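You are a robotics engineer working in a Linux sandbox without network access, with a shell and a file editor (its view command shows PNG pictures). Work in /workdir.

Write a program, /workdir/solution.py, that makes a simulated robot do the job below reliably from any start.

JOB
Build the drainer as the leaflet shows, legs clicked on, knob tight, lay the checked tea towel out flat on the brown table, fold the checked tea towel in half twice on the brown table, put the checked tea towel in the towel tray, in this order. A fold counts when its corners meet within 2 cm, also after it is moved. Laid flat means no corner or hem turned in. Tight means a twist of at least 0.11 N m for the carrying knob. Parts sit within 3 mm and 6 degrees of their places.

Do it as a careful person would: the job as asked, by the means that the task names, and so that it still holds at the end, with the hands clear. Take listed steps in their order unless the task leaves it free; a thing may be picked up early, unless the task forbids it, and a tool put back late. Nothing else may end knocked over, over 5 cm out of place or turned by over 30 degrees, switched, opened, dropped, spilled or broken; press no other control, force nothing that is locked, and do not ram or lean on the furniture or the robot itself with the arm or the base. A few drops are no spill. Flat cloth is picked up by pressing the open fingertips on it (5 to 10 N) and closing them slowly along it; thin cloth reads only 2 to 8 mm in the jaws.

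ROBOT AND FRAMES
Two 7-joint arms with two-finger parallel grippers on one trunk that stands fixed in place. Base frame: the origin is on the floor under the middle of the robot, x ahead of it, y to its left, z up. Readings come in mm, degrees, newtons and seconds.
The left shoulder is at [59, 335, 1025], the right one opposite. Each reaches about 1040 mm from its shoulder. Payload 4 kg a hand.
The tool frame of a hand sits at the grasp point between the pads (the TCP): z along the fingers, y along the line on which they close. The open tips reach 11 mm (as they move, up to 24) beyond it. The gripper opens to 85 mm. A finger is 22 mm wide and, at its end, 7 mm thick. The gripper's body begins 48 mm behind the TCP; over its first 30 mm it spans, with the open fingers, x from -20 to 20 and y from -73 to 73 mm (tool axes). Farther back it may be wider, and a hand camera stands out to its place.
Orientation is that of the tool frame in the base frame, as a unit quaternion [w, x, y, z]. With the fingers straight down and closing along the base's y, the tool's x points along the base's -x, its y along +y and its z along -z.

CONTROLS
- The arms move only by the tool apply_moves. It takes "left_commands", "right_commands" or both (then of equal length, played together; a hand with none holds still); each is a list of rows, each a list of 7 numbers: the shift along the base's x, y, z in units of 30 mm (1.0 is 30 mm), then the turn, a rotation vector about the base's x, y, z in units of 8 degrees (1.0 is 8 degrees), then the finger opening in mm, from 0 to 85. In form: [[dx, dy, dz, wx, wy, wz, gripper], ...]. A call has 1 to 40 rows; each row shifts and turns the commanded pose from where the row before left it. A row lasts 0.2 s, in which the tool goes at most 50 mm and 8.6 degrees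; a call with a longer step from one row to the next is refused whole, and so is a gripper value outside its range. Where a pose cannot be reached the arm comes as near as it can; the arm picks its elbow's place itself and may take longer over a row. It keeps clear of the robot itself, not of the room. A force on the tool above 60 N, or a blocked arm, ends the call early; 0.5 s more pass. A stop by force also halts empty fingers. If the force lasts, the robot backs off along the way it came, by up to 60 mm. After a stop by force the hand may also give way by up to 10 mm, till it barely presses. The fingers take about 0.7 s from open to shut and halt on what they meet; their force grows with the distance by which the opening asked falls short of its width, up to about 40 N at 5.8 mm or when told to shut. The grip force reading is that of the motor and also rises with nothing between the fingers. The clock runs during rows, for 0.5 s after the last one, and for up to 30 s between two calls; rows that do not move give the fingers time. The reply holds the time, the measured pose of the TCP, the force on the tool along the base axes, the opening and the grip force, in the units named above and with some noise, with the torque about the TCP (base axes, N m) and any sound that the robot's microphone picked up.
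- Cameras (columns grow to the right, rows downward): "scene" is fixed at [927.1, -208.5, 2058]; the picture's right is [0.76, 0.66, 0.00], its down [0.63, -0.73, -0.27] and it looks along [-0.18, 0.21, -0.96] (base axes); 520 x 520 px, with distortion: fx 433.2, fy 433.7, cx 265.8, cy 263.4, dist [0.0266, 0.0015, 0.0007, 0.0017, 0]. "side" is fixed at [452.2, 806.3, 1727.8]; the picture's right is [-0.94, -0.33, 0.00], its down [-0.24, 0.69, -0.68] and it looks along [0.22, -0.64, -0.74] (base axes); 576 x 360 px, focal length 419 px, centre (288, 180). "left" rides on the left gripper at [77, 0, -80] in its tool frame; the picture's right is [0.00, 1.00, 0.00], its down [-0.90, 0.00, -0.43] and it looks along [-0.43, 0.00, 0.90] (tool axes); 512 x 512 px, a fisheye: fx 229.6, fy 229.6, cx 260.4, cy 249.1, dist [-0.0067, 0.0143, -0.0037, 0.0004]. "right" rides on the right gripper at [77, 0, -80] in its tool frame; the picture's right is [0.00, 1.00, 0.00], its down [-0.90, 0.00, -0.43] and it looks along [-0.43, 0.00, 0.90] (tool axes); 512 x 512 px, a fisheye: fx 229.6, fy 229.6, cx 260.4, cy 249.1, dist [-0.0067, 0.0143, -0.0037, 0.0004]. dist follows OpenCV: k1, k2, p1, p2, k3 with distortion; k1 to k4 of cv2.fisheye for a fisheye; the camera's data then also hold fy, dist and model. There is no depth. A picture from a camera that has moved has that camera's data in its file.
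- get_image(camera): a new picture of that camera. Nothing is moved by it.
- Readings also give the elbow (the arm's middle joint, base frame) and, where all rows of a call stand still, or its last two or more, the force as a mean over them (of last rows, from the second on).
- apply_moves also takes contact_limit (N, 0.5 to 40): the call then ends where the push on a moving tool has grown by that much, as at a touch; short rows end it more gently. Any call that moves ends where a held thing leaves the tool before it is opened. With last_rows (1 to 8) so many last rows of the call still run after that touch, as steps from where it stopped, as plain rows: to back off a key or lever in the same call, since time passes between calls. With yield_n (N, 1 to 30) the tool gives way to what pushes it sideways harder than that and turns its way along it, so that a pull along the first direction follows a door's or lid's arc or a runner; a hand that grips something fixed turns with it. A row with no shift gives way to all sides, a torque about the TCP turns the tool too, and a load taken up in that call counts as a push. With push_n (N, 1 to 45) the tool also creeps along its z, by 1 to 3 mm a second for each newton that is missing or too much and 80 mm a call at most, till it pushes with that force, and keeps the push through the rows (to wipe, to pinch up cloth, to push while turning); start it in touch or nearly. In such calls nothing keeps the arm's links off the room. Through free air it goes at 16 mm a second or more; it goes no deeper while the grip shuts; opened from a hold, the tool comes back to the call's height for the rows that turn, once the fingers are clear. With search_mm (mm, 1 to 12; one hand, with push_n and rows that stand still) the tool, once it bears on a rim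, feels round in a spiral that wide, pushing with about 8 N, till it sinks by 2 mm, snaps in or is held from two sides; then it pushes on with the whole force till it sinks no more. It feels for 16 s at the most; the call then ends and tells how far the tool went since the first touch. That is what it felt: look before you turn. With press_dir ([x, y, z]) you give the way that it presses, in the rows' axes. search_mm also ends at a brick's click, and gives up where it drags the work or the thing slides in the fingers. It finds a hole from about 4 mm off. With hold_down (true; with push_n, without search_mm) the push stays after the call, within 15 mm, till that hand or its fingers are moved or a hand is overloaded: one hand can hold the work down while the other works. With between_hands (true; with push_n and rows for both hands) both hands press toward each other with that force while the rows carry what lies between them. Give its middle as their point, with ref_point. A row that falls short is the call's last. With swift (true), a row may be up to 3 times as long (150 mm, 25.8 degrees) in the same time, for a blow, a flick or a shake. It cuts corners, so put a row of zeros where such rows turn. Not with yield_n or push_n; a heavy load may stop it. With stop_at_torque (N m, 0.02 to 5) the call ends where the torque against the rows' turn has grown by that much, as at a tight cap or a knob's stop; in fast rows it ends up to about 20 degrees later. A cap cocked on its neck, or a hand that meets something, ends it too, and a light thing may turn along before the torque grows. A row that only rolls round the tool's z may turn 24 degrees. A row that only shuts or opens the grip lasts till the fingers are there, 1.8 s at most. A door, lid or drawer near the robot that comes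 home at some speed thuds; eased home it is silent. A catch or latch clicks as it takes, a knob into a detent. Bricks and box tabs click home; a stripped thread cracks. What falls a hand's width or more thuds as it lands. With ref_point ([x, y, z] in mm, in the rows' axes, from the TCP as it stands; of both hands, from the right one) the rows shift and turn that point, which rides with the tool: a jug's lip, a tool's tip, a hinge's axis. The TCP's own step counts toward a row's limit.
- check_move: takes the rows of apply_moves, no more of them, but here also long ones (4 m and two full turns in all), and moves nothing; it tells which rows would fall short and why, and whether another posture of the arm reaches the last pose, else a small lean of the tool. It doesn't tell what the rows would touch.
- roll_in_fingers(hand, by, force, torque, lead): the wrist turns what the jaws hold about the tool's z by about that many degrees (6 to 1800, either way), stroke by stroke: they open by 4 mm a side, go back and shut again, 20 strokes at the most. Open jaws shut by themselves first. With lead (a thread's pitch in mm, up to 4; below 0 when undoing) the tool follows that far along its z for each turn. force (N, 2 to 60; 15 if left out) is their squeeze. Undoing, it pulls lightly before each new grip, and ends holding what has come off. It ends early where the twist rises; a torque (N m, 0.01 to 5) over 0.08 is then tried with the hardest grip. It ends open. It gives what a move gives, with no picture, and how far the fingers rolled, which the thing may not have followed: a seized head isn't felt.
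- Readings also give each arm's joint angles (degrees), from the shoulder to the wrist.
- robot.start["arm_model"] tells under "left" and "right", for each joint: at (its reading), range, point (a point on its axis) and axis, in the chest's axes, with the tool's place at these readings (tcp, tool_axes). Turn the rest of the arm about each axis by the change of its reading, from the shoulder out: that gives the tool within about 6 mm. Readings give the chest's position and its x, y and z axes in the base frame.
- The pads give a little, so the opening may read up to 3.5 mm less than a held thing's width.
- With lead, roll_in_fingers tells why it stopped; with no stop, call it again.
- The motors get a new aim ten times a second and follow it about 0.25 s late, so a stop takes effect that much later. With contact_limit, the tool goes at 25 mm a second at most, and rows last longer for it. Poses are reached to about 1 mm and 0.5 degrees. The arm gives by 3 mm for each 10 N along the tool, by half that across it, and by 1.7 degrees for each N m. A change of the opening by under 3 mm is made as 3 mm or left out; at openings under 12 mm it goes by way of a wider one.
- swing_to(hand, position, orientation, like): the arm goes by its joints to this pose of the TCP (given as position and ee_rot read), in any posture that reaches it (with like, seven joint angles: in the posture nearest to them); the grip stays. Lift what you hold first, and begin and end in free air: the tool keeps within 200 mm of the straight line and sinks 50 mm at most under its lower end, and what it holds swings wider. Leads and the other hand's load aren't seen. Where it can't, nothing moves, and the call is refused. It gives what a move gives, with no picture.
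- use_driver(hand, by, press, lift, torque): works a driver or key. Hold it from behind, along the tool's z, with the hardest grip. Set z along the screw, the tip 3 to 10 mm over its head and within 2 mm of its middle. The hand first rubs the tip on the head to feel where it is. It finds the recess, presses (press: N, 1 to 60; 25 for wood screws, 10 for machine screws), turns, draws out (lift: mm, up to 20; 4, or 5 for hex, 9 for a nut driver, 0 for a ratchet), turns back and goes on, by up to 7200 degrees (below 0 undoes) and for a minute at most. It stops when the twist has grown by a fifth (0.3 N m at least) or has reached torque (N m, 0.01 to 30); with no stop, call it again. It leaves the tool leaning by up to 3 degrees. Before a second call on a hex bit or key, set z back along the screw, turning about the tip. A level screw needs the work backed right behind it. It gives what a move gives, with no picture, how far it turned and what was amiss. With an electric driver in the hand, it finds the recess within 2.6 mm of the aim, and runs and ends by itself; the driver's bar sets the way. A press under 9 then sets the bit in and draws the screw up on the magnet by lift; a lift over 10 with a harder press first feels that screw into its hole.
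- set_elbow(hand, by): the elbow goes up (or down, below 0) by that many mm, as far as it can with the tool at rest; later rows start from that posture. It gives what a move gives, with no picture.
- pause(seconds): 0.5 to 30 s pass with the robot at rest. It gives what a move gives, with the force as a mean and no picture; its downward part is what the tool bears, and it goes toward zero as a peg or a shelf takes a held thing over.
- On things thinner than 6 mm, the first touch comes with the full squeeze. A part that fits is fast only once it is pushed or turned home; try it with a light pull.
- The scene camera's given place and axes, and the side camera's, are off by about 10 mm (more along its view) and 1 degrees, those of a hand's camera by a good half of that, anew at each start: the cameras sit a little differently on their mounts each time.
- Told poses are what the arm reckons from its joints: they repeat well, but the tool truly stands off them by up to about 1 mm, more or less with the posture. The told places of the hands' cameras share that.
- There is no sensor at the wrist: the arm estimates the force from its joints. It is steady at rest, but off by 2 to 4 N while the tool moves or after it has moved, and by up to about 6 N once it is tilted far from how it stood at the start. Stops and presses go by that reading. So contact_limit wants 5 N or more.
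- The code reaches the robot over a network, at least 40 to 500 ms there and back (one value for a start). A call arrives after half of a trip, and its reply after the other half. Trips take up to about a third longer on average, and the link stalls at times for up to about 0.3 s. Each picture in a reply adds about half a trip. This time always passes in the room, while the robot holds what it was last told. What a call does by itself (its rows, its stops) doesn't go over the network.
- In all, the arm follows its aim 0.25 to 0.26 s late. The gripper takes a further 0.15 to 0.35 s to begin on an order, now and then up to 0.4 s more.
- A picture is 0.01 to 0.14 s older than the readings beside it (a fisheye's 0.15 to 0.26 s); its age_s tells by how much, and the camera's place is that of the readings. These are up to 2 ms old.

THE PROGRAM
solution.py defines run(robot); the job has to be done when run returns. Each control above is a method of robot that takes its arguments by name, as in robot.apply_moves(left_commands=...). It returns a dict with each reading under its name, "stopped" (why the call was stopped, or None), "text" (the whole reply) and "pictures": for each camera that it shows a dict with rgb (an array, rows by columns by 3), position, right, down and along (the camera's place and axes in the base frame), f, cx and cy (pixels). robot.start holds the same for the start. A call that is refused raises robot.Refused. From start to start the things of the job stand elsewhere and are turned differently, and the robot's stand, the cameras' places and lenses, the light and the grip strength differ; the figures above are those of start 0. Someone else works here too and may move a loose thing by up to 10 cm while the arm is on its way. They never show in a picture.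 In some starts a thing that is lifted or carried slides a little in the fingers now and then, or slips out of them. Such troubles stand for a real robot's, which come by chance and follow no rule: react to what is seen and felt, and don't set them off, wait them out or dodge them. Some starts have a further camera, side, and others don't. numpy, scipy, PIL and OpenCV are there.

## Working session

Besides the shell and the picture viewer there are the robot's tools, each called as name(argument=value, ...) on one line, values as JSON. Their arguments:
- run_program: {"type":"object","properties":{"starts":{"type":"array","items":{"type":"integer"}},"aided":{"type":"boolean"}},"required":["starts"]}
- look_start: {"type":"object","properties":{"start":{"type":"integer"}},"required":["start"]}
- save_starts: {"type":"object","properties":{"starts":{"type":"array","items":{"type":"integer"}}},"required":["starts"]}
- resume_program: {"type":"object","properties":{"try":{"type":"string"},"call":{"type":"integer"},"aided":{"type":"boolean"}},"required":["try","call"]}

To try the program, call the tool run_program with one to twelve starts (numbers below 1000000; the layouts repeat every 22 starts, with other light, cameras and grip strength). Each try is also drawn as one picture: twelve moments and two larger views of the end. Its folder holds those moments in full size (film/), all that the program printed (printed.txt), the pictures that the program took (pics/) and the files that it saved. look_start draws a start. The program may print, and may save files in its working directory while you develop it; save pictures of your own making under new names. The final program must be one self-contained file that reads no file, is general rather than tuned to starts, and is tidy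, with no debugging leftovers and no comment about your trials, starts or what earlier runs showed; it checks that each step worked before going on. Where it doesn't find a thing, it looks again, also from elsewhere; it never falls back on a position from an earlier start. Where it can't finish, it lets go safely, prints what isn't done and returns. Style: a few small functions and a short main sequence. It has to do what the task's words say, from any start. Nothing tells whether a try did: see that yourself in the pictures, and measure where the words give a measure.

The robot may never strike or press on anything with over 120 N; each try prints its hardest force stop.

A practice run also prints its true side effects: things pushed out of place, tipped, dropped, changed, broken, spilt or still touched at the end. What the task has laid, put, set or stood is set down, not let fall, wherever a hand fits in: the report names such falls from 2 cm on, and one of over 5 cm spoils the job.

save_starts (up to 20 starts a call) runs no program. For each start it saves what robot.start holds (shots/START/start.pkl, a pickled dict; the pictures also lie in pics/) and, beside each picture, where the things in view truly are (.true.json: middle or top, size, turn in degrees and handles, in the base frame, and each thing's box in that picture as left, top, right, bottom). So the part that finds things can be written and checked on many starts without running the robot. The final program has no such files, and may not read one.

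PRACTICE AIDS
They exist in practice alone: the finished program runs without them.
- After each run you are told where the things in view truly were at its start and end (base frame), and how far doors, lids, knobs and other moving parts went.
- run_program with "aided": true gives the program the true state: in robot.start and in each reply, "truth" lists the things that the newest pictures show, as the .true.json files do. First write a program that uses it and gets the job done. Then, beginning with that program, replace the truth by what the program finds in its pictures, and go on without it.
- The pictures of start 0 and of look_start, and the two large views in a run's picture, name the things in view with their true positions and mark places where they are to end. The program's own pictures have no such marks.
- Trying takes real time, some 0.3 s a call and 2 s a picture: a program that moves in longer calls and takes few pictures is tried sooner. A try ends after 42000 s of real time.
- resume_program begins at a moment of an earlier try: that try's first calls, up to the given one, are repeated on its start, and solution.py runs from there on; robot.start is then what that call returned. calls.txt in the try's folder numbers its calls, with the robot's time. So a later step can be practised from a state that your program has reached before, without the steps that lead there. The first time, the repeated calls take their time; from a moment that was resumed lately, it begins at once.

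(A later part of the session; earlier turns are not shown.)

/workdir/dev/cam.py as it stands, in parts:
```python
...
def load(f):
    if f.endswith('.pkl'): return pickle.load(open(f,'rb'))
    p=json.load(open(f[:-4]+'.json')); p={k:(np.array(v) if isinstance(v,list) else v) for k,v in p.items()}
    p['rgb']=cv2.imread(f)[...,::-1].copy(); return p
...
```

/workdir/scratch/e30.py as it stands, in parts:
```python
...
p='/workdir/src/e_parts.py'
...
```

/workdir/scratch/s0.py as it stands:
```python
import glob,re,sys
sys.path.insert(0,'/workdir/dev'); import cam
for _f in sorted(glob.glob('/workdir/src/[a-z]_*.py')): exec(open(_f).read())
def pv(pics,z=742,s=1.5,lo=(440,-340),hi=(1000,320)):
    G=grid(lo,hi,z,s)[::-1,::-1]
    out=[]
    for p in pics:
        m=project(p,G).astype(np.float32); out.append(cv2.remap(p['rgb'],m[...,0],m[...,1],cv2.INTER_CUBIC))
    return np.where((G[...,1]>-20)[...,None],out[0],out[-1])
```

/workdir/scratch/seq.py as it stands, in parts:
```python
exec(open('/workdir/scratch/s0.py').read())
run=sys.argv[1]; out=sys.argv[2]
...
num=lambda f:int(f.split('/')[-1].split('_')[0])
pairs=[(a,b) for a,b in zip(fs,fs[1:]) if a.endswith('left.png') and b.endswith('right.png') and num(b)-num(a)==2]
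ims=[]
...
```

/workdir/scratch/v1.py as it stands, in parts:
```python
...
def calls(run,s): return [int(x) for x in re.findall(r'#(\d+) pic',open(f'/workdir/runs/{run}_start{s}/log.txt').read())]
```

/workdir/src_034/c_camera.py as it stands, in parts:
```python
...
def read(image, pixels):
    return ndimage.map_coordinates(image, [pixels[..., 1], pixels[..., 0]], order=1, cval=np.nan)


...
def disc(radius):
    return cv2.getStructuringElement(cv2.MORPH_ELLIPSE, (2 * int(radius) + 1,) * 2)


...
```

```bash
cd /workdir; for d in runs/*; do echo "$(stat -c '%y' $d/calls.txt 2>/dev/null | cut -c6-16) $(wc -l < $d/calls.txt) $d"; done | sort | awk '{k=substr($4,6,3); if(k!=p){print} p=k}' | tail -40; sed -n 515,700p runs/035_start2017/calls.txt | awk '{printf "%s:%s:%s ", $1,$2,$4}'
```

```text
01-01 00:00 658 runs/035_start2022
01-01 00:00 66 runs/009_start10
01-01 00:00 663 runs/035_start2015
01-01 00:00 664 runs/029_start1005
01-01 00:00 671 runs/031_start1006
01-01 00:00 696 runs/025_start208
01-01 00:00 708 runs/030_start1004
01-01 00:00 712 runs/027_start201
01-01 00:00 72 runs/010_start19
01-01 00:00 723 runs/025_start206
01-01 00:00 725 runs/028_start218
01-01 00:00 746 runs/029_start1001
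01-01 00:00 75 runs/010_start14
01-01 00:00 757 runs/028_start222
01-01 00:00 76 runs/010_start0
01-01 00:00 766 runs/029_start1010
01-01 00:00 768 runs/025_start203
01-01 00:00 768 runs/028_start214
01-01 00:00 773 runs/025_start207
01-01 00:00 781 runs/028_start219
01-01 00:00 80 runs/010_start1
01-01 00:00 812 runs/034_start2010
01-01 00:00 819 runs/025_start204
01-01 00:00 82 runs/010_start3
01-01 00:00 826 runs/028_start220
01-01 00:00 856 runs/030_start223
01-01 00:00 86 runs/005_start0
01-01 00:00 884 runs/028_start215
01-01 00:00 90 runs/010_start15
01-01 00:00 90 runs/012_start0
01-01 00:00 91 runs/011_start16
01-01 00:00 91 runs/017_start19
01-01 00:00 917 runs/027_start206
01-01 00:00 934 runs/028_start212
01-01 00:00 96 runs/010_start13
01-01 00:00 96 runs/011_start19
01-01 00:00 96 runs/014_start19
01-01 00:00 97 runs/015_start19
01-01 00:00 99 runs/016_start19
01-01 00:00 993 runs/034_start2003
515:992.6:apply_moves 516:993.8:apply_moves 517:994.7:apply_moves 518:995.7:apply_moves 519:998.9:apply_moves 520:1000.0:apply_moves 521:1001.8:apply_moves 522:1002.9:apply_moves 523:1004.9:apply_moves 524:1005.9:apply_moves 525:1011.4:apply_moves 526:1012.3:apply_moves 527:1014.1:apply_moves 528:1016.1:apply_moves 529:1019.0:apply_moves 530:1020.1:pause 531:1020.2:get_image 532:1021.3:pause 533:1021.3:get_image 534:1026.2:apply_moves 535:1027.8:apply_moves 536:1036.5:apply_moves 537:1042.7:apply_moves 538:1043.9:apply_moves 539:1044.9:apply_moves 540:1048.2:apply_moves 541:1049.3:apply_moves 542:1051.3:apply_moves 543:1054.3:apply_moves 544:1057.7:apply_moves 545:1064.2:apply_moves 546:1065.6:apply_moves 547:1066.8:apply_moves 548:1069.9:apply_moves 549:1070.9:pause 550:1071.0:get_image 551:1072.2:pause 552:1072.2:get_image 553:1074.4:apply_moves 554:1078.0:apply_moves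 555:1079.5:apply_moves 556:1083.3:apply_moves 557:1084.4:apply_moves 558:1086.9:apply_moves 559:1091.2:apply_moves 560:1092.7:apply_moves 561:1101.1:apply_moves 562:1102.8:apply_moves 563:1103.8:apply_moves 564:1104.6:apply_moves 565:1105.5:apply_moves 566:1108.7:apply_moves 567:1109.9:apply_moves 568:1111.4:apply_moves 569:1113.0:apply_moves 570:1121.8:apply_moves 571:1122.9:apply_moves 572:1124.4:apply_moves 573:1125.3:apply_moves 574:1128.5:apply_moves 575:1129.8:apply_moves 576:1131.0:apply_moves 577:1132.1:apply_moves 578:1134.0:apply_moves 579:1135.0:apply_moves 580:1140.5:apply_moves 581:1141.4:apply_moves 582:1143.2:apply_moves 583:1145.1:apply_moves 584:1148.6:apply_moves 585:1149.7:pause 586:1149.8:get_image 587:1150.9:pause 588:1151.0:get_image 589:1154.1:apply_moves 590:1158.6:apply_moves 591:1160.1:apply_moves 592:1167.7:apply_moves 593:1169.2:apply_moves 594:1170.1:apply_moves 595:1172.0:apply_moves 596:1176.8:apply_moves 597:1178.4:apply_moves 598:1186.7:apply_moves 599:1188.1:apply_moves 600:1189.0:apply_moves 601:1190.0:apply_moves 602:1193.2:apply_moves 603:1193.9:apply_moves 604:1200.9:apply_moves 605:1202.4:apply_moves 606:1203.4:apply_moves 607:1208.4:apply_moves 608:1210.1:apply_moves 609:1211.4:apply_moves 610:1213.6:apply_moves 611:1214.7:pause 612:1214.7:get_image 613:1215.9:pause 614:1215.9:get_image 615:1219.0:apply_moves 616:1222.2:apply_moves 617:1223.8:apply_moves 618:1227.3:apply_moves 619:1228.3:apply_moves 620:1230.0:apply_moves 621:1234.5:apply_moves 622:1236.1:apply_moves 623:1239.6:apply_moves 624:1240.5:apply_moves 625:1241.5:apply_moves 626:1244.6:apply_moves 627:1245.3:apply_moves 628:1252.1:apply_moves 629:1254.0:apply_moves 630:1255.0:apply_moves 631:1261.1:apply_moves 632:1262.1:apply_moves 633:1263.9:apply_moves 634:1265.8:apply_moves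 635:1269.3:apply_moves 636:1270.3:pause 637:1270.4:get_image 638:1271.5:pause 639:1271.6:get_image 640:1274.7:apply_moves 641:1278.6:apply_moves 642:1280.2:apply_moves 643:1287.8:apply_moves 644:1294.0:apply_moves 645:1294.9:apply_moves 646:1296.7:apply_moves 647:1301.0:apply_moves 648:1302.6:apply_moves 649:1306.1:apply_moves 650:1307.1:apply_moves 651:1307.8:apply_moves 652:1308.8:apply_moves 653:1311.4:apply_moves 654:1312.5:apply_moves 655:1314.3:apply_moves 656:1315.8:apply_moves 657:1324.8:apply_moves 658:1330.8:apply_moves 659:1331.7:apply_moves 660:1332.7:apply_moves 661:1335.7:apply_moves 662:1336.4:apply_moves 663:1343.2:apply_moves 664:1345.5:apply_moves 665:1346.5:apply_moves 666:1352.2:apply_moves 667:1353.5:apply_moves 668:1354.9:apply_moves 669:1357.0:apply_moves 670:1358.0:pause 671:1358.1:get_image 672:1359.2:pause 673:1359.3:get_image 674:1362.4:apply_moves 675:1365.5:apply_moves 676:1367.1:apply_moves 677:1370.8:apply_moves 678:1371.8:apply_moves 679:1373.5:apply_moves 680:1378.0:apply_moves 681:1379.6:apply_moves 682:1383.0:apply_moves 683:1383.9:apply_moves 684:1384.9:apply_moves 685:1387.9:apply_moves 686:1388.6:apply_moves 687:1395.4:apply_moves 688:1397.6:apply_moves 689:1398.5:apply_moves 690:1403.9:apply_moves 691:1404.9:apply_moves 692:1406.6:apply_moves 693:1407.8:apply_moves 694:1411.3:apply_moves 695:1412.4:pause 696:1412.5:get_image 697:1413.6:pause 698:1413.7:get_image 699:1417.6:apply_moves 700:1419.3:apply_moves 
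```

```bash
cd /workdir; cat > scratch/flat.py <<'E'
exec(open('/workdir/scratch/s0.py').read())
num=lambda f:int(f.split('/')[-1].split('_')[0])
ims=[]
for s in range(2012,2024):
    if s==2017: continue
    fs=sorted(glob.glob(f'runs/035_start{s}/pics/*.png'),key=num)
    pairs=[(a,b) for a,b in zip(fs,fs[1:]) if a.endswith('left.png') and b.endswith('right.png') and num(b)-num(a)==2]
    vs=[np.ascontiguousarray(pv([cam.load(a),cam.load(b)],s=1.5)) for a,b in pairs]
    def area(v):
        v=v.astype(float); r=(v[...,0]>1.9*v[...,1])&(v[...,0]>1.9*v[...,2])&(v[...,0]>110)
        r=cv2.morphologyEx(np.uint8(r),cv2.MORPH_OPEN,disc(1)); r=cv2.morphologyEx(r,cv2.MORPH_CLOSE,disc(9)); return r.sum()*2.25/(512*369)
    A=[area(v) for v in vs]
    print(s,[(num(p[0]),round(a,2)) for p,a in zip(pairs,A)])
    k=max(i for i,a in enumerate(A) if a>0.85 and i+1<len(A) and (i+2>=len(A) or min(A[i+1:i+3])<0.7))
    im=vs[k]; cv2.putText(im,f'{s} #{num(pairs[k][0])}',(3,16),0,.6,(255,255,0),2); ims.append(im)
while len(ims)%4: ims.append(ims[0]*0)
cv2.imwrite('scratch/flat035.png',np.vstack([np.hstack(ims[i:i+4]) for i in range(0,len(ims),4)])[...,::-1])
E
python3 scratch/flat.py; cat dev/cloth0.py | head -40
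```

```text
2012 [(442, np.float64(0.19)), (469, np.float64(0.87)), (490, np.float64(1.04)), (501, np.float64(0.57)), (509, np.float64(0.5))]
2013 [(457, np.float64(0.17)), (486, np.float64(0.82)), (516, np.float64(1.0)), (527, np.float64(1.0)), (536, np.float64(0.54)), (545, np.float64(0.92)), (550, np.float64(0.92)), (573, np.float64(1.02)), (582, np.float64(0.53)), (590, np.float64(0.49))]
2014 [(472, np.float64(0.18)), (499, np.float64(0.89)), (528, np.float64(1.01)), (536, np.float64(0.57)), (546, np.float64(0.97)), (551, np.float64(0.97)), (561, np.float64(1.0)), (569, np.float64(0.57)), (578, np.float64(0.49))]
2015 [(488, np.float64(0.18)), (525, np.float64(0.85)), (546, np.float64(1.03)), (556, np.float64(1.03)), (576, np.float64(0.7)), (605, np.float64(1.04)), (613, np.float64(0.61)), (622, np.float64(0.53))]
2016 [(468, np.float64(0.17)), (519, np.float64(0.77)), (540, np.float64(0.99)), (548, np.float64(0.55)), (556, np.float64(0.47))]
2018 [(410, np.float64(0.18)), (447, np.float64(0.82)), (468, np.float64(1.02)), (477, np.float64(0.55)), (485, np.float64(0.49))]
2019 [(398, np.float64(0.18)), (426, np.float64(0.87)), (446, np.float64(1.05)), (454, np.float64(0.56)), (463, np.float64(0.5))]
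2020 [(501, np.float64(0.17)), (528, np.float64(0.8)), (549, np.float64(0.98)), (569, np.float64(0.98)), (577, np.float64(0.54)), (585, np.float64(0.48))]
2021 [(421, np.float64(0.17)), (458, np.float64(0.83)), (490, np.float64(1.01)), (500, np.float64(0.55)), (508, np.float64(0.49))]
2022 [(501, np.float64(0.17)), (535, np.float64(0.8)), (556, np.float64(1.0)), (573, np.float64(0.56)), (582, np.float64(0.95)), (587, np.float64(0.95)), (607, np.float64(1.0)), (615, np.float64(0.56)), (623, np.float64(0.48))]
2023 [(425, np.float64(0.18)), (452, np.float64(0.86)), (473, np.float64(1.02)), (483, np.float64(0.53)), (491, np.float64(0.5))]

def redness(pic, G):
    im = ndimage.gaussian_filter(sample(pic, G), (.7, .7, 0)) + 4
    a, b = np.log(im[..., 0] / im[..., 1]), np.log(im[..., 1] / im[..., 2])
    d = a - 1.5 * b
    wood = (a > .15) & (b > .15) & (a < .75) & (np.abs(d + .2) < .4)
    return np.where((a + b > .25) & (im[..., 0] > 45), d - np.median(d[wood]), 0)
def on_cloth(h, xy, heading, lean=0, z=0):
    p = pose_of(h, xy, TABLE + z, heading, unit(heading) * lean, heading)
    return shifted(p, z=11 * np.sin(np.radians(np.linalg.norm(p[4:]))))
def pinch(A, P, w, f=8, tag='', rows=6):
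    P = {h: shifted(p, z=3 - tip_loss(w)) for h, p in P.items()}
    A.move({h: [shifted(A.aim[h], z=max(0, 815 - A.aim[h][2])), shifted(p, z=70), shifted(p, z=20), shifted(p, z=6), p] for h, p in P.items()}, opening=w)
    A.fingers(list(P), [w] * 3 + list(np.linspace(w, 0, rows + 1)[1:]) + [0], **(dict(push_n=f, press_dir=[0, 0, -1]) if f else {}))
    A.move({h: shifted(A.aim[h], z=20) for h in P}, step=10)
    log(tag, 't', A.reply['time'], 'w', w, 'f', f, [(h[0], np.int32(p[:2]).tolist(), np.int32(p[3:]).tolist(), A.width(h)) for h, p in P.items()], (A.reply['stopped'] or '')[:60])
    return [A.width(h) for h in P]
def let_go(A, hands, w):
    A.fingers(hands, [w])
    A.move({h: [shifted(A.aim[h], z=15), shifted(A.aim[h], z=70)] for h in hands}, step=30)
def slide(A, spots, dx, top, f=6, w=85):
    P = {h: pose_of(h, xy, top + 2 - tip_loss(w)) for h, xy in spots.items()}
    A.move({h: [shifted(p, z=70), shifted(p, z=15), p] for h, p in P.items()}, opening=w)
    A.play({h: [(shifted(A.aim[h], x=dx * s), w) for s in (0, 0, .1, .25, .4, .55, .7, .85, 1, 1)] for h in P}, push_n=f, press_dir=[0, 0, -1])
    show(A, 'slid', list(P))
    A.move({h: [shifted(A.aim[h], z=15), shifted(A.aim[h], z=90)] for h in P}, step=30)
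def by_faces(A, h, y, top, lean=75, beta=0, edge=500):
    s, c = np.sin(np.radians(lean)), np.cos(np.radians(lean)); u = unit(beta); tip = np.array([edge - 4 - 11 * abs(u[1]), y])
    def at(w, back=0, z=0): return pose_of(h, tip + u * (tip_loss(w) * s + w / 2 * c - back), (TABLE + top) / 2 + z, beta + 90, u * lean)
    A.move({h: [at(85, 30, 120), at(85, 85, 0), at(85, 40, -5), at(85, 0, -5)]}, opening=85); show(A, 'faces at', [h])
    log(A.reply[h + '_joint angles'], A.reply[h + '_elbow'])
    A.play({h: [(at(w), w) for w in (70, 55, 40, 25, 10, 0, 0)]}); show(A, 'faces shut', [h])
def spread_of(E): return None if E is None else np.array([np.linalg.norm(E[i] - E[j]) for i in range(4) for j in range(i)])
def towel_mask(pics, z):
    G = grid((440, -560), (1100, 560), z, 2)
    m = np.where(G[..., 1] > -20, redness(pics[0], G), redness(pics[1], G)) > .42
    m = cv2.morphologyEx(cv2.morphologyEx(m.astype(np.uint8), cv2.MORPH_OPEN, disc(1)), cv2.MORPH_CLOSE, disc(7))
    lab, n = ndimage.label(ndimage.binary_fill_holes(m))
    return G[..., :2], lab == 1 + np.argmax(ndimage.sum(m, lab, range(1, n + 1)))
def look(A, name, z=742):
```

View /workdir/scratch/flat035.png

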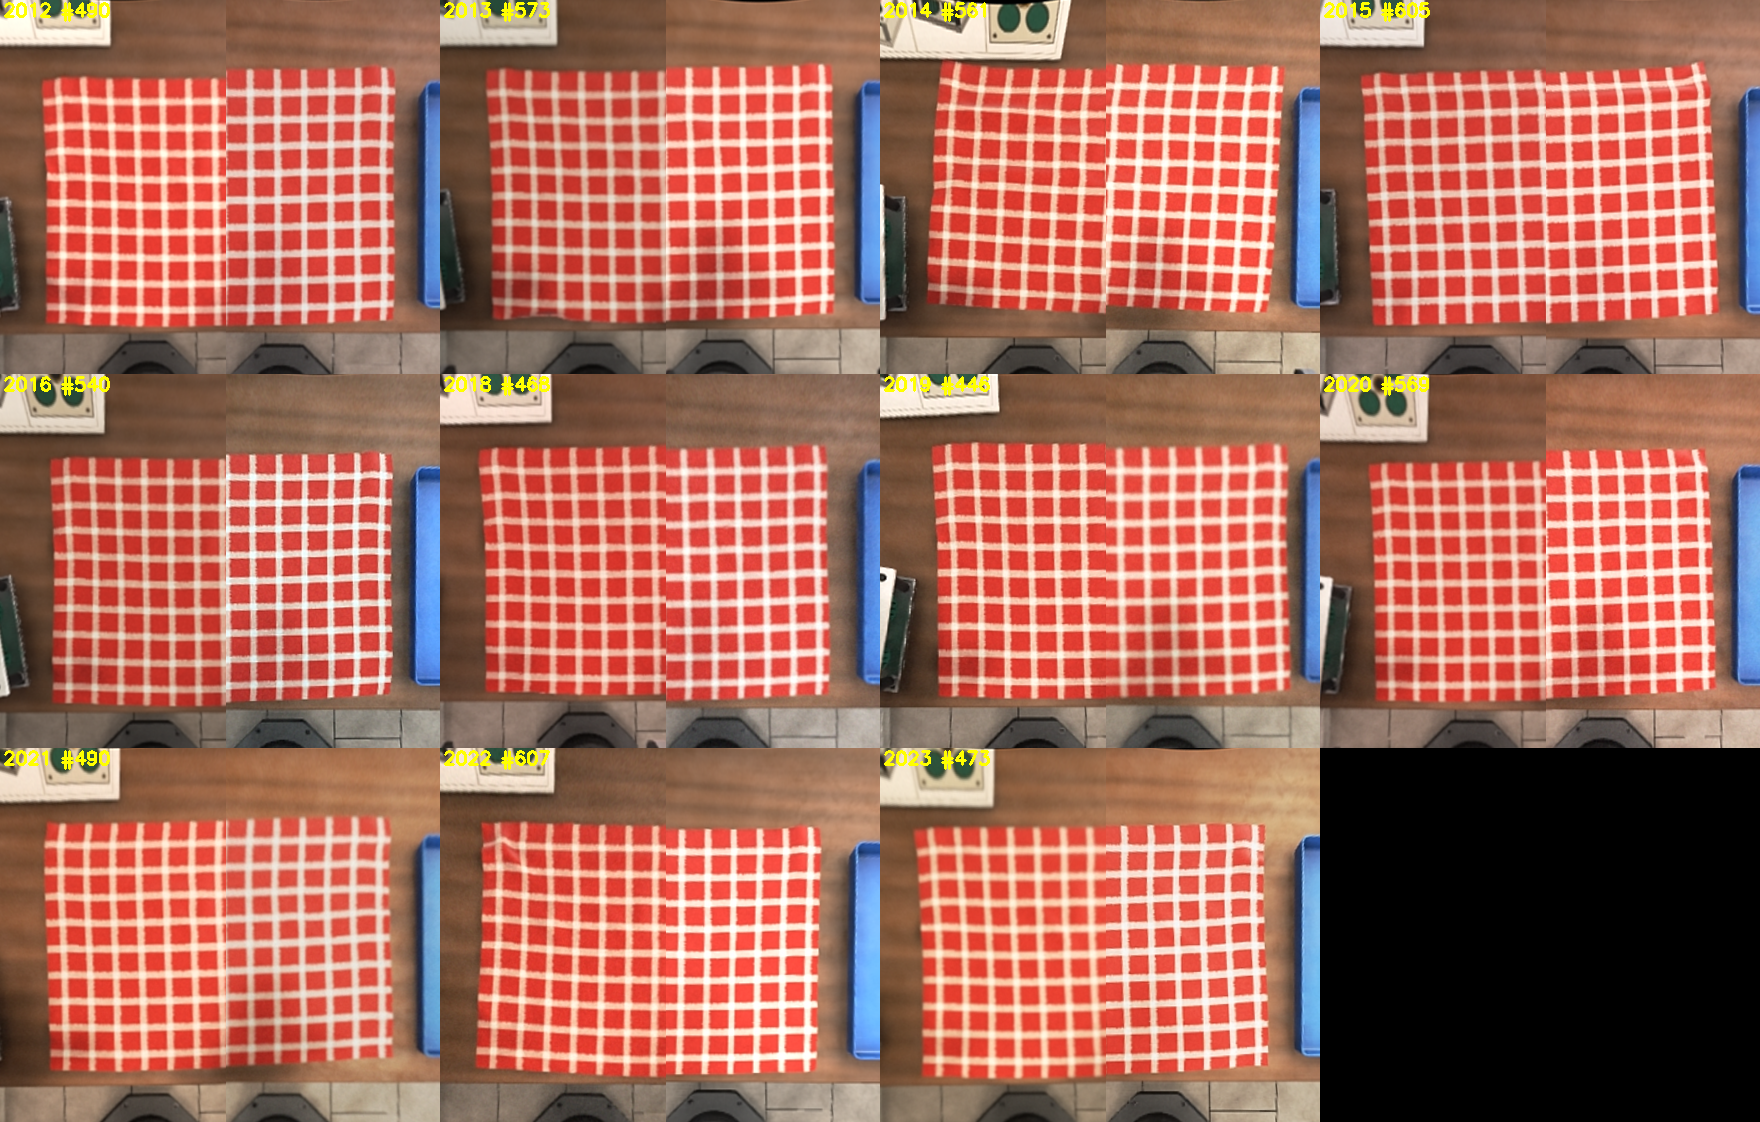

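```bash
cd /workdir; grep -n "^def \|^class " src/e_parts.py; sed -n '/^def build_drainer/,$p' src/e_parts.py; grep -n "Lost" src/*.py
```

```text
5:def look(arms, hand, xy, z=OVER_KNOB, heading=None):
16:def locate(arms, hand, slab, last=None, z=OVER_KNOB, heading=-30.0):
37:def calibrate(arms, hand, slab):
50:def beside(drainer, place, margin):
54:class Drainer:
85:def loose_parts(pic, drainer):
89:def obstacles_round(part, place, seen, drainer):
97:def find_part(arms, part, drainer):
111:def strays(pic, part, drainer, reach):
122:def find_stray(arms, part, drainer):
136:def opening_for(part):
140:def carrying(pose, place, goal):
146:def room(points, obstacles):
152:def hand_points(pose, opening):
160:def comfortable(pose):
168:def best_grasp(grasps, obstacles, ground):
181:def standing_grasps(part, place, yaw=170):
193:def camera_height(pose):
197:def can_stand(pose, place):
203:def slanted(part, place, lean, yaw, side=0):
211:def lying_grasps(part, place):
224:def free_spot(part, pose, place, obstacles):
249:def clear_of(obstacles, pose, points, shifts):
256:def cheapest_way(stations, dangers):
267:def carry(arms, load, goal):
289:def hover(arms, pose, z, opening=None):
293:def rise(arms, z):
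298:def lower(arms, goal, early):
306:def release(arms, opening, z=OVER_KNOB):
312:def clasp(arms, part, give=3.5):
318:def grasp(arms, part, give=3.5):
327:def set_aside(arms, load):
334:def pick_up(arms, part, drainer, yaw):
355:def move_stray(arms, part, drainer, place, obstacles):
369:def recover(arms, part, drainer):
384:def bearable(arms, force):
389:def sink_in(arms, goal, depth, force):
402:def grip_at(part, drainer, seat):
408:def carry_over(arms, load, drainer, seat):
418:def take_seated(arms, part, drainer, seat):
428:def thread_has_caught(arms, drainer):
437:def put_on(arms, part, drainer, seat, depth, force=8):
469:def height_at(arms, spot):
475:def click_leg_on(arms, drainer, peg):
492:def boss_grasp(plate, lean, heading=0.0):
498:def lay_plate_back(arms, plate, home):
513:def recover_plate(arms, drainer, home):
526:def try_plate(arms, plate, seat):
547:def put_plate_on(arms, drainer, home):
561:def reach_under_plate(arms, drainer, home):
572:def screw_knob_on(arms, drainer):
590:def lay_in(arms, part, drainer, seat, depth):
596:def fix_plate(arms, drainer):
609:def build_drainer(arms):
def build_drainer(arms):
    """Legs, plate, ring, knob and cups, in the leaflet's order; gives the drainer's place."""
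    drainer = Drainer(calibrate(arms, "left", BASE))
    for peg in PEGS:
        click_leg_on(arms, drainer, peg)
    fix_plate(arms, drainer)
    for hole in HOLES:
        lay_in(arms, CUP, drainer, hole, 70)
    return drainer.place
src/a_head.py:33:class Lost(Exception):
src/b_motion.py:125:                raise Lost
src/e_parts.py:108:    raise Lost
src/e_parts.py:347:            raise Lost
src/e_parts.py:352:    raise Lost
src/e_parts.py:361:    with suppress(Lost):
src/e_parts.py:425:    raise Lost
src/e_parts.py:446:        except Lost:
src/e_parts.py:461:        except Lost:
src/e_parts.py:521:        with suppress(Lost):
src/e_parts.py:551:        with suppress(Lost):
```

```bash
cd /workdir; python3 - <<'E'
import glob
for s in range(2012,2024):
    L=[l.split() for l in open(f'runs/035_start{s}/calls.txt') if l[0].isdigit()]
    out='';n=0
    for l in L:
        nm=l[3] if len(l)>3 else ''
        if nm=='apply_moves': n+=1; continue
        if nm=='pause': continue
        if n>=5: out+=f'[{n}]'
        n=0
        out+={'get_image':'.','swing_to':'S','roll_in_fingers':'R','set_elbow':'e','check_move':'c'}.get(nm,'?')
    print(s,len(L),L[-1][1],out[:330])
E
```

```text
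2012 548 1249.4 SS......e......[6]e......[6]e......[5]e......[6]......e......[8]....e......RRR[5]e......e.....[8]....e.....[8]....e......[8]....[6].........[22]..[16]..[6]....[6].[5].SS[5]..eeee[5]eSeS...[5].SS[10]eS..
2013 632 1316.3 SS......e......[5]e......[5]e......[5]e......[7]......e......[10]e......e......RRR[5]e.....[8].......e......e.....[8]....e......[8]....[6].........[23]..[25]..[6]..[5]..[5]....[18]......[6].[5].SS[5]..eeee[5]eSeS...[5].SS[11]eS..
2014 619 1316.2 SS.....e......[6]e......[6]e.....[8]....[5]e.......[7]......e......[8]....[6]e......RRR[5]e......e.....[8]....e......e......[8].......[8]....[6].........[22]..[24]....[5]....[6]......[6].[5].SS[6]..eeee[5]eSeS...[5].SS[10]eS..
2015 663 1452.2 SS......e......[6]e......[5]e......[6]e.....[8]....[7]......[5]e......[8]......[8]...[8]....[6]e......RRR[5]e......e......e.....[8]....e......[8]....[6].........[31]..[16]..[6]..[15]..[24]......[6].[5].SS[9]..eeee[5]eSeS...[5].SS[11]eS..
2016 595 1377.8 SS......e......[5]e......[5]e......[6]e......[7]......e......[10]e......e......RRR[5]e.....[8]....e.....[8]....e.....[8]....e......[8]....[6].........[44]..[16]......[6].[5].SS[5]..eeee[5]eSeS...[5].SS[10]eS..
2017 1227 2614.1 SS......e......[6]e......[5]e.....[5]e.....e[11].......e[11]....[5]e......[6]......e.......e.....[8]....RRR[5]e.....[8]....e......e.....[8].......e......[8]....[6].........[31]..[17]..[15]..[32]..[22]..[21]..[30]..[21]..[15]..[21]..[29]..[29]..[37]..[21]..[45]..[21]..[54]..[21]..[36]..[21]..[29]..[22]..[44]..
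2018 525 1260.9 SS......e......[5]e......[6]e......[6]e......[8]......e......[6]e......RRR[5]e......e.....[8]....e......e......[8]....[6].........[31]..[16]......[6].[5].SS[5]..eeee[5]eSeS...[5].SS[10]eS..
2019 507 1060.5 SS.....e......[5]e......[6]e......[6]e......[6]......e......e......RRR[5]e......e......e.....[8]....e......[8]....[6].........[22]..[15]......[6].[5].SS[5]..eeee[5]eSeS...[5].SS[10]eS..
2020 623 1365.8 SS.....e......[6]e......[6]e......[5]e.....[8]....[7]......[6]e.....[8]....[6]e......RRR[5]e.....[8]....e.....[5]e...................e......e......[8]....[6].........[22]..[16]..[15]......[6].[5].SS[5]..eeee[5]eSeS...[5].SS[10]eS..
2021 552 1188.8 SS......e......[5]e......[6]e......[6]e.....[8]....[6]......e......[6]e......RRR[5]e......e......e.....[8]....e......[8]....[6].........[31]..[27]..[5]....[6].[5].SS[6]..eeee[5]eSeS...[5].SS[10]eS..
2022 658 1557.1 SS......e......[6]e.....[5]e.................[6]e......[6]e......[8]......e......[8]....e......RRR[5]e.....[8]....e......e.....[8]....e......[8]....[6].........[29]..[16]..[12]..[5]....[15]......[6].[5].SS[5]..eeee[5]eSeS...[5].SS[10]eS..
2023 543 1292.4 SS......e......[5]e......[6]e......[6]e.....[8]....[6]......e......[6]e......[8]....RRR[5]e......e......e......e.....[8]....[6].........[22]..[16]..[5]....[6].[5].SS[11]..eeee[9]eSeS...[5].SS[10]eS..
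```

```bash
cd /workdir; sed -n 330,382p src/e_parts.py; sed -n 400,608p src/e_parts.py
```

```text
    lower(arms, goal, 10 + 8 * load.place[4:].any())
    release(arms, opening_for(load.part))


def pick_up(arms, part, drainer, yaw):
    """End with a part in the upright left hand; gives that load."""
    place = np.zeros(6)
    for _ in range(6):
        before, (place, obstacles) = place, find_part(arms, part, drainer)
        pose = best_grasp(standing_grasps(part, place, yaw), obstacles, TABLE)[1]
        arms.move({"left": [raised(pose, OVER_CUPS + 20), raised(pose, TABLE + part.height + 30)]}, opening_for(part))
        pic = arms.picture("left")
        now = fit(pic, part, place, [0, 1], (4, 2))[0]
        still_there = np.linalg.norm(now - place) < 5 and contrast(pic, part, now[:3]) > 0.4 * part.contrast
        if not ((still_there or np.linalg.norm(before - place) < 2) and arms.move({"left": pose}, step=15)):
            rise(arms, OVER_KNOB)
        elif not grasp(arms, part):
            raise Lost
        elif pose[4:].any():
            set_aside(arms, Load(part, pose, place, obstacles))
        else:
            return Load(part, pose, place, obstacles)
    raise Lost


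def move_stray(arms, part, drainer, place, obstacles):
    """Take a stray part to a free spot; True if it stands there, and does not only lie ready to be stood up."""
    grasps = (lying_grasps if place[4:].any() else standing_grasps)(part, place)
    held, pose = best_grasp(grasps, obstacles, drainer.ground(axis_of(part, place).mean(0)))
    arms.lift_elbow("left")
    hover(arms, np.r_[pose[:4], 0, 0], OVER_KNOB + 30, opening_for(held))
    with suppress(Lost):
        if lower(arms, shifted(pose, z=9), 65) < 4 and grasp(arms, held, 6):
            set_aside(arms, Load(held, pose, place, obstacles))
            return can_stand(pose, place)
    release(arms, opening_for(held))
    return False


def recover(arms, part, drainer):
    """Stand a stray part of this kind on the table; False if none is found."""
    for attempt in range(6):
        found = find_stray(arms, part, drainer)
        if found is None:
            return attempt > 0
        stands = move_stray(arms, part, drainer, *found)
        hover(arms, np.r_[arms.aim["left"][:4], 0, 0], OVER_KNOB + 30)
        if stands:
            break
    return True


# ---------------------------------------------------------------- the drainer


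def grip_at(part, drainer, seat):
    """The pose that holds a part on its seat, the camera towards the drainer's middle."""
    heading = bearing(-np.array(seat[:2])) if any(seat[:2]) else -45
    return np.r_[drainer.spot(seat) + [0, 0, part.grip], drainer.place[3] + heading + 180, 0, 0]


def carry_over(arms, load, drainer, seat):
    """Take the held part over its seat, a cup a little out from the knob, and see that the drainer is still there."""
    goal = grip_at(load.part, drainer, seat)
    carry(arms, load, shifted(goal, *(goal - drainer.place)[:2] * 0.2 * (load.part is CUP)))
    now, share = fit(arms.picture("left"), drainer.slab, drainer.place, [0, 1, 3], (6, 3, 2))
    if share < 0.25 or np.linalg.norm(now - drainer.place) > 2:
        rise(arms, OVER_KNOB + load.part.grip)
        drainer.find(arms, OVER_KNOB + load.part.grip)


def take_seated(arms, part, drainer, seat):
    """Whether a part is on its seat already, by sight and by touch; if so the fingers are shut on it."""
    if contrast(arms.picture("left"), part, drainer.spot(seat)) < 0.8 * part.contrast:
        return False
    hover(arms, grip_at(part, drainer, seat), OVER_KNOB + 30, opening_for(part) - 6)
    if lower(arms, shifted(grip_at(part, drainer, seat), z=10), 60) < -5 and clasp(arms, part):
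        return True
    raise Lost


def thread_has_caught(arms, drainer):
    """Whether the plate comes along when the held knob is lifted a little."""
    heights = []
    for z in (7, -7):
        arms.move({"left": shifted(arms.aim["left"], z=z)}, step=3)
        heights.append(fit(arms.picture("left"), drainer.slab, drainer.place, [0, 1, 2, 3], (12, 8, 4, 2))[0][2])
    return heights[0] > heights[1] + 3


def put_on(arms, part, drainer, seat, depth, force=8):
    """Fetch a part and bring it down on its seat, unless it is there already; ends holding it."""
    lost, searches = False, 0
    for _ in range(10):
        arms.lift_elbow("left")
        drainer.find(arms)
        try:
            if take_seated(arms, part, drainer, seat):
                return
        except Lost:
            lost = True
            release(arms, opening_for(part) - 6, OVER_KNOB + 30)
        try:
            searches += lost and not recover(arms, part, drainer)
            load, lost, searches = pick_up(arms, part, drainer, grip_at(part, drainer, seat)[3]), False, 0
            carry_over(arms, load, drainer, seat)
            if sink_in(arms, grip_at(part, drainer, seat), depth, force):
                arms.carried = None
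                return
            if part is KNOB and thread_has_caught(arms, drainer):
                release(arms, opening_for(part) - 6, OVER_KNOB + 30)
            else:
                rise(arms, OVER_CUPS + 20 + part.grip)
                set_aside(arms, load)
        except Lost:
            lost = True
            release(arms, opening_for(part), OVER_KNOB + 30)
        if searches == 2:
            raise Missing(f"a {part.name} is not to be found")
    raise Unfinished(f"a {part.name} cannot be taken up" if lost else f"a {part.name} does not go into its place")


def height_at(arms, spot):
    """How far the top of what stands there is above a spot, by touch."""
    arms.fingers(["left"], [0])
    return lower(arms, np.r_[spot, arms.aim["left"][3], 0, 0], 14)


def click_leg_on(arms, drainer, peg):
    put_on(arms, LEG, drainer, peg, 12, 45)
    if not arms.heard("snap"):
        arms.fingers(["left"], [0] * 10, push_n=bearable(arms, 45))
    clicked, top = arms.heard("snap"), np.r_[arms.aim["left"][:2], TABLE + peg[2] + LEG.height]
    release(arms, opening_for(LEG), OVER_CUPS)
    if not clicked:
        height_at(arms, top)
        arms.fingers(["left"], [0] * 12, push_n=45)
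        clicked = arms.heard("snap")
        rise(arms, OVER_CUPS)
        if not clicked and abs(height_at(arms, top)) > 1.5:
            raise Unfinished("a leg does not click on")
        rise(arms, OVER_CUPS)
    drainer.mounted.append((LEG, peg))


def boss_grasp(plate, lean, heading=0.0):
    """The grasp of the plate's boss that has this lean and heading when the plate lies level."""
    pose = np.r_[lean / 16 * unit(heading), 0.6 + 11 * unit(lean)[1], heading + 180, lean * unit(heading)]
    return carrying(pose, np.zeros(6), plate * [1, 1, 1, 0, 1, 1])


def lay_plate_back(arms, plate, home):
    """Take the plate, however it is tilted, to `home` on the table; ends with the fingers shut."""
    for heading, lean, turn in product((0, 30, -30, 60, -60, 90, -90, 135, -135), (12, 20, 30, 42), (0, 90, -90, 180)):
        pose = boss_grasp(plate, lean, heading)
        goal = carrying(pose, plate, home + [0, 0, 0, turn, 0, 0])
        if comfortable(pose) and comfortable(goal):
            hover(arms, pose, OVER_KNOB + 30, 44)
            lower(arms, shifted(pose, z=9), 30)
            if grasp(arms, BOSS):
                rise(arms, arms.aim["left"][2] + 110)
                arms.move({"left": in_reach("left", raised(goal, arms.aim["left"][2]))})
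                lower(arms, goal, 20)
            return


def recover_plate(arms, drainer, home):
    """If the plate rests on or against the legs, lay it back on the table."""
    x, (low, high) = drainer.place[0], sorted([drainer.place[1], home[1]])
    for _ in range(3):
        pics = [look(arms, "left", np.array([x + ahead, (low + high) / 2]), OVER_KNOB + 50, 0.0) for ahead in (40, 150)]
        plate = tilted_plate(pics, [x - 60, low - 90, TABLE + 6, -45, -45, -45], [870, high + 90, TABLE + 90, 45, 45, 45])
        if plate is None or (plate[2] < TABLE + 22 and np.hypot(*plate[4:]) < 3):
            return
        with suppress(Lost):
            lay_plate_back(arms, plate, home)
        release(arms, 38)


def try_plate(arms, plate, seat):
    """Take the plate by its boss and set it on the legs' pins; if it does not go on, put it back."""
    plate = np.r_[plate[:3], seat[3] + wrap(plate[3] - seat[3], 90), 0, 0]
    pose = boss_grasp(plate, 18)
    arms.move({"left": [raised(pose, OVER_CUPS + 20), shifted(pose, z=60)]}, 42)
    now, share = fit(arms.picture("left"), PLATE, plate, [0, 1, 3], (4, 2))
    if not (share > 0.3 and np.linalg.norm(now - plate) < 4 and arms.move({"left": pose}, step=15) and grasp(arms, BOSS)):
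        return False
    over = shifted(seat, z=45)
    rise(arms, OVER_CUPS + 10)
    arms.move({"left": carrying(pose, plate, over)})
    for twist in (0, 0.6, -0.6):
        held, share = fit(arms.picture("left"), PLATE, over, [0, 1, 2, 3], (12, 6, 3, 2))
        before = arms.aim["left"].copy()
        if share > 0.25 and sink_in(arms, carrying(before, held, seat + [0, 0, 0, twist, 0, 0]), 10, 10):
            return True
        arms.move({"left": [raised(arms.aim["left"], before[2]), before]})
    lower(arms, pose, 12)
    return False


def put_plate_on(arms, drainer, home):
    for _ in range(6):
        drainer.find(arms, OVER_KNOB)
        seat, seated = raised(drainer.place, SEATED_PLATE.top), False
        with suppress(Lost):
            seated = try_plate(arms, locate(arms, "left", PLATE, home, heading=0.0), seat)
        release(arms, 38)
        if seated:
            drainer.slab, drainer.place, drainer.floor = SEATED_PLATE, seat, seat[2]
            return drainer.mounted.append((BOSS, (0, 0, 72)))
        recover_plate(arms, drainer, home)
    raise Unfinished("the plate does not go on the legs")


def reach_under_plate(arms, drainer, home):
    """Take ring and plate off again, and get out what has fallen through the plate."""
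    drainer.mounted = [(part, seat) for part, seat in drainer.mounted if part is not RING]
    recover(arms, RING, drainer)
    recover_plate(arms, drainer, home)
    drainer.slab, drainer.floor, drainer.place[2] = BASE, TABLE + 8, BASE.top
    drainer.mounted = [(part, seat) for part, seat in drainer.mounted if part is LEG]
    for part in (RING, KNOB):
        recover(arms, part, drainer)


def screw_knob_on(arms, drainer):
    put_on(arms, KNOB, drainer, (0, 0, 100), 3)
    top = np.r_[arms.aim["left"][:2], TABLE + 92 + KNOB.height]
    arms.fingers(["left"], [0] * 3, push_n=5)
    for _ in range(6):
        arms.take_afresh(arms.robot.roll_in_fingers(hand="left", by=1440, force=20, torque=0.18, lead=1.25))
        arms.opening["left"] = arms.width("left")
        if "torque" in (arms.reply["stopped"] or ""):
            break
    else:
        raise Unfinished("the knob does not get tight")
    rise(arms, OVER_KNOB + 10)
    if abs(height_at(arms, top)) > 2.5:
        raise Unfinished("the knob is not screwed down")
    rise(arms, OVER_KNOB + 10)
    drainer.mounted.append((KNOB, (0, 0, 92)))


def lay_in(arms, part, drainer, seat, depth):
    put_on(arms, part, drainer, seat, depth)
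    release(arms, opening_for(part) - 6)
    drainer.mounted.append((part, seat))


def fix_plate(arms, drainer):
    """Put plate, ring and knob on; if one of the last two goes missing, begin anew."""
    home = locate(arms, "left", PLATE, heading=0.0)
    for _ in range(2):
        put_plate_on(arms, drainer, home)
        try:
            lay_in(arms, RING, drainer, (0, 0, 78), 14)
            return screw_knob_on(arms, drainer)
        except Missing:
            reach_under_plate(arms, drainer, home)
    raise Unfinished("the ring or the knob is not to be found")
```

```bash
cd /workdir; cat > scratch/strip.py <<'E'
import glob,cv2,numpy as np
num=lambda f:int(f.split('/')[-1].split('_')[0])
rows=[]
for s,a,b in ((2017,20,44),(2020,76,100),(2022,14,38)):
    fs=[f for f in sorted(glob.glob(f'runs/035_start{s}/pics/*_left.png'),key=num) if num(f)>0][a:b]
    ims=[]
    for f in fs:
        im=cv2.resize(cv2.imread(f)[20:400,66:446],(225,225),interpolation=cv2.INTER_AREA)
        cv2.putText(im,f'{s} {num(f)}',(3,14),0,.5,(0,255,255),2); ims.append(im)
    rows+=[np.hstack(ims[i:i+8]) for i in range(0,24,8)]
cv2.imwrite('scratch/strip035.png',np.vstack(rows))
E
python3 scratch/strip.py
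```

```text
(no output)
```

View /workdir/scratch/strip035.png

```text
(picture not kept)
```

```bash
cd /workdir; cat > scratch/strip.py <<'E'
import glob,cv2,numpy as np
num=lambda f:int(f.split('/')[-1].split('_')[0])
rows=[]
for s,a,b in ((2013,38,54),(2016,38,54),(2015,44,60),(2017,52,68),(2020,61,69)):
    fs=[f for f in sorted(glob.glob(f'runs/035_start{s}/pics/*_left.png'),key=num) if num(f)>0][a:b]
    ims=[]
    for f in fs:
        im=cv2.resize(cv2.imread(f)[20:400,66:446],(215,215),interpolation=cv2.INTER_AREA)
        cv2.putText(im,f'{s} {num(f)}',(3,14),0,.5,(0,255,255),2); ims.append(im)
    rows+=[np.hstack(ims[i:i+8]) for i in range(0,b-a,8)]
cv2.imwrite('scratch/strip035b.png',np.vstack(rows))
E
python3 scratch/strip.py; cmp solution.py runs/035_start2023/solution.py && echo identical
```

```text
identical
```

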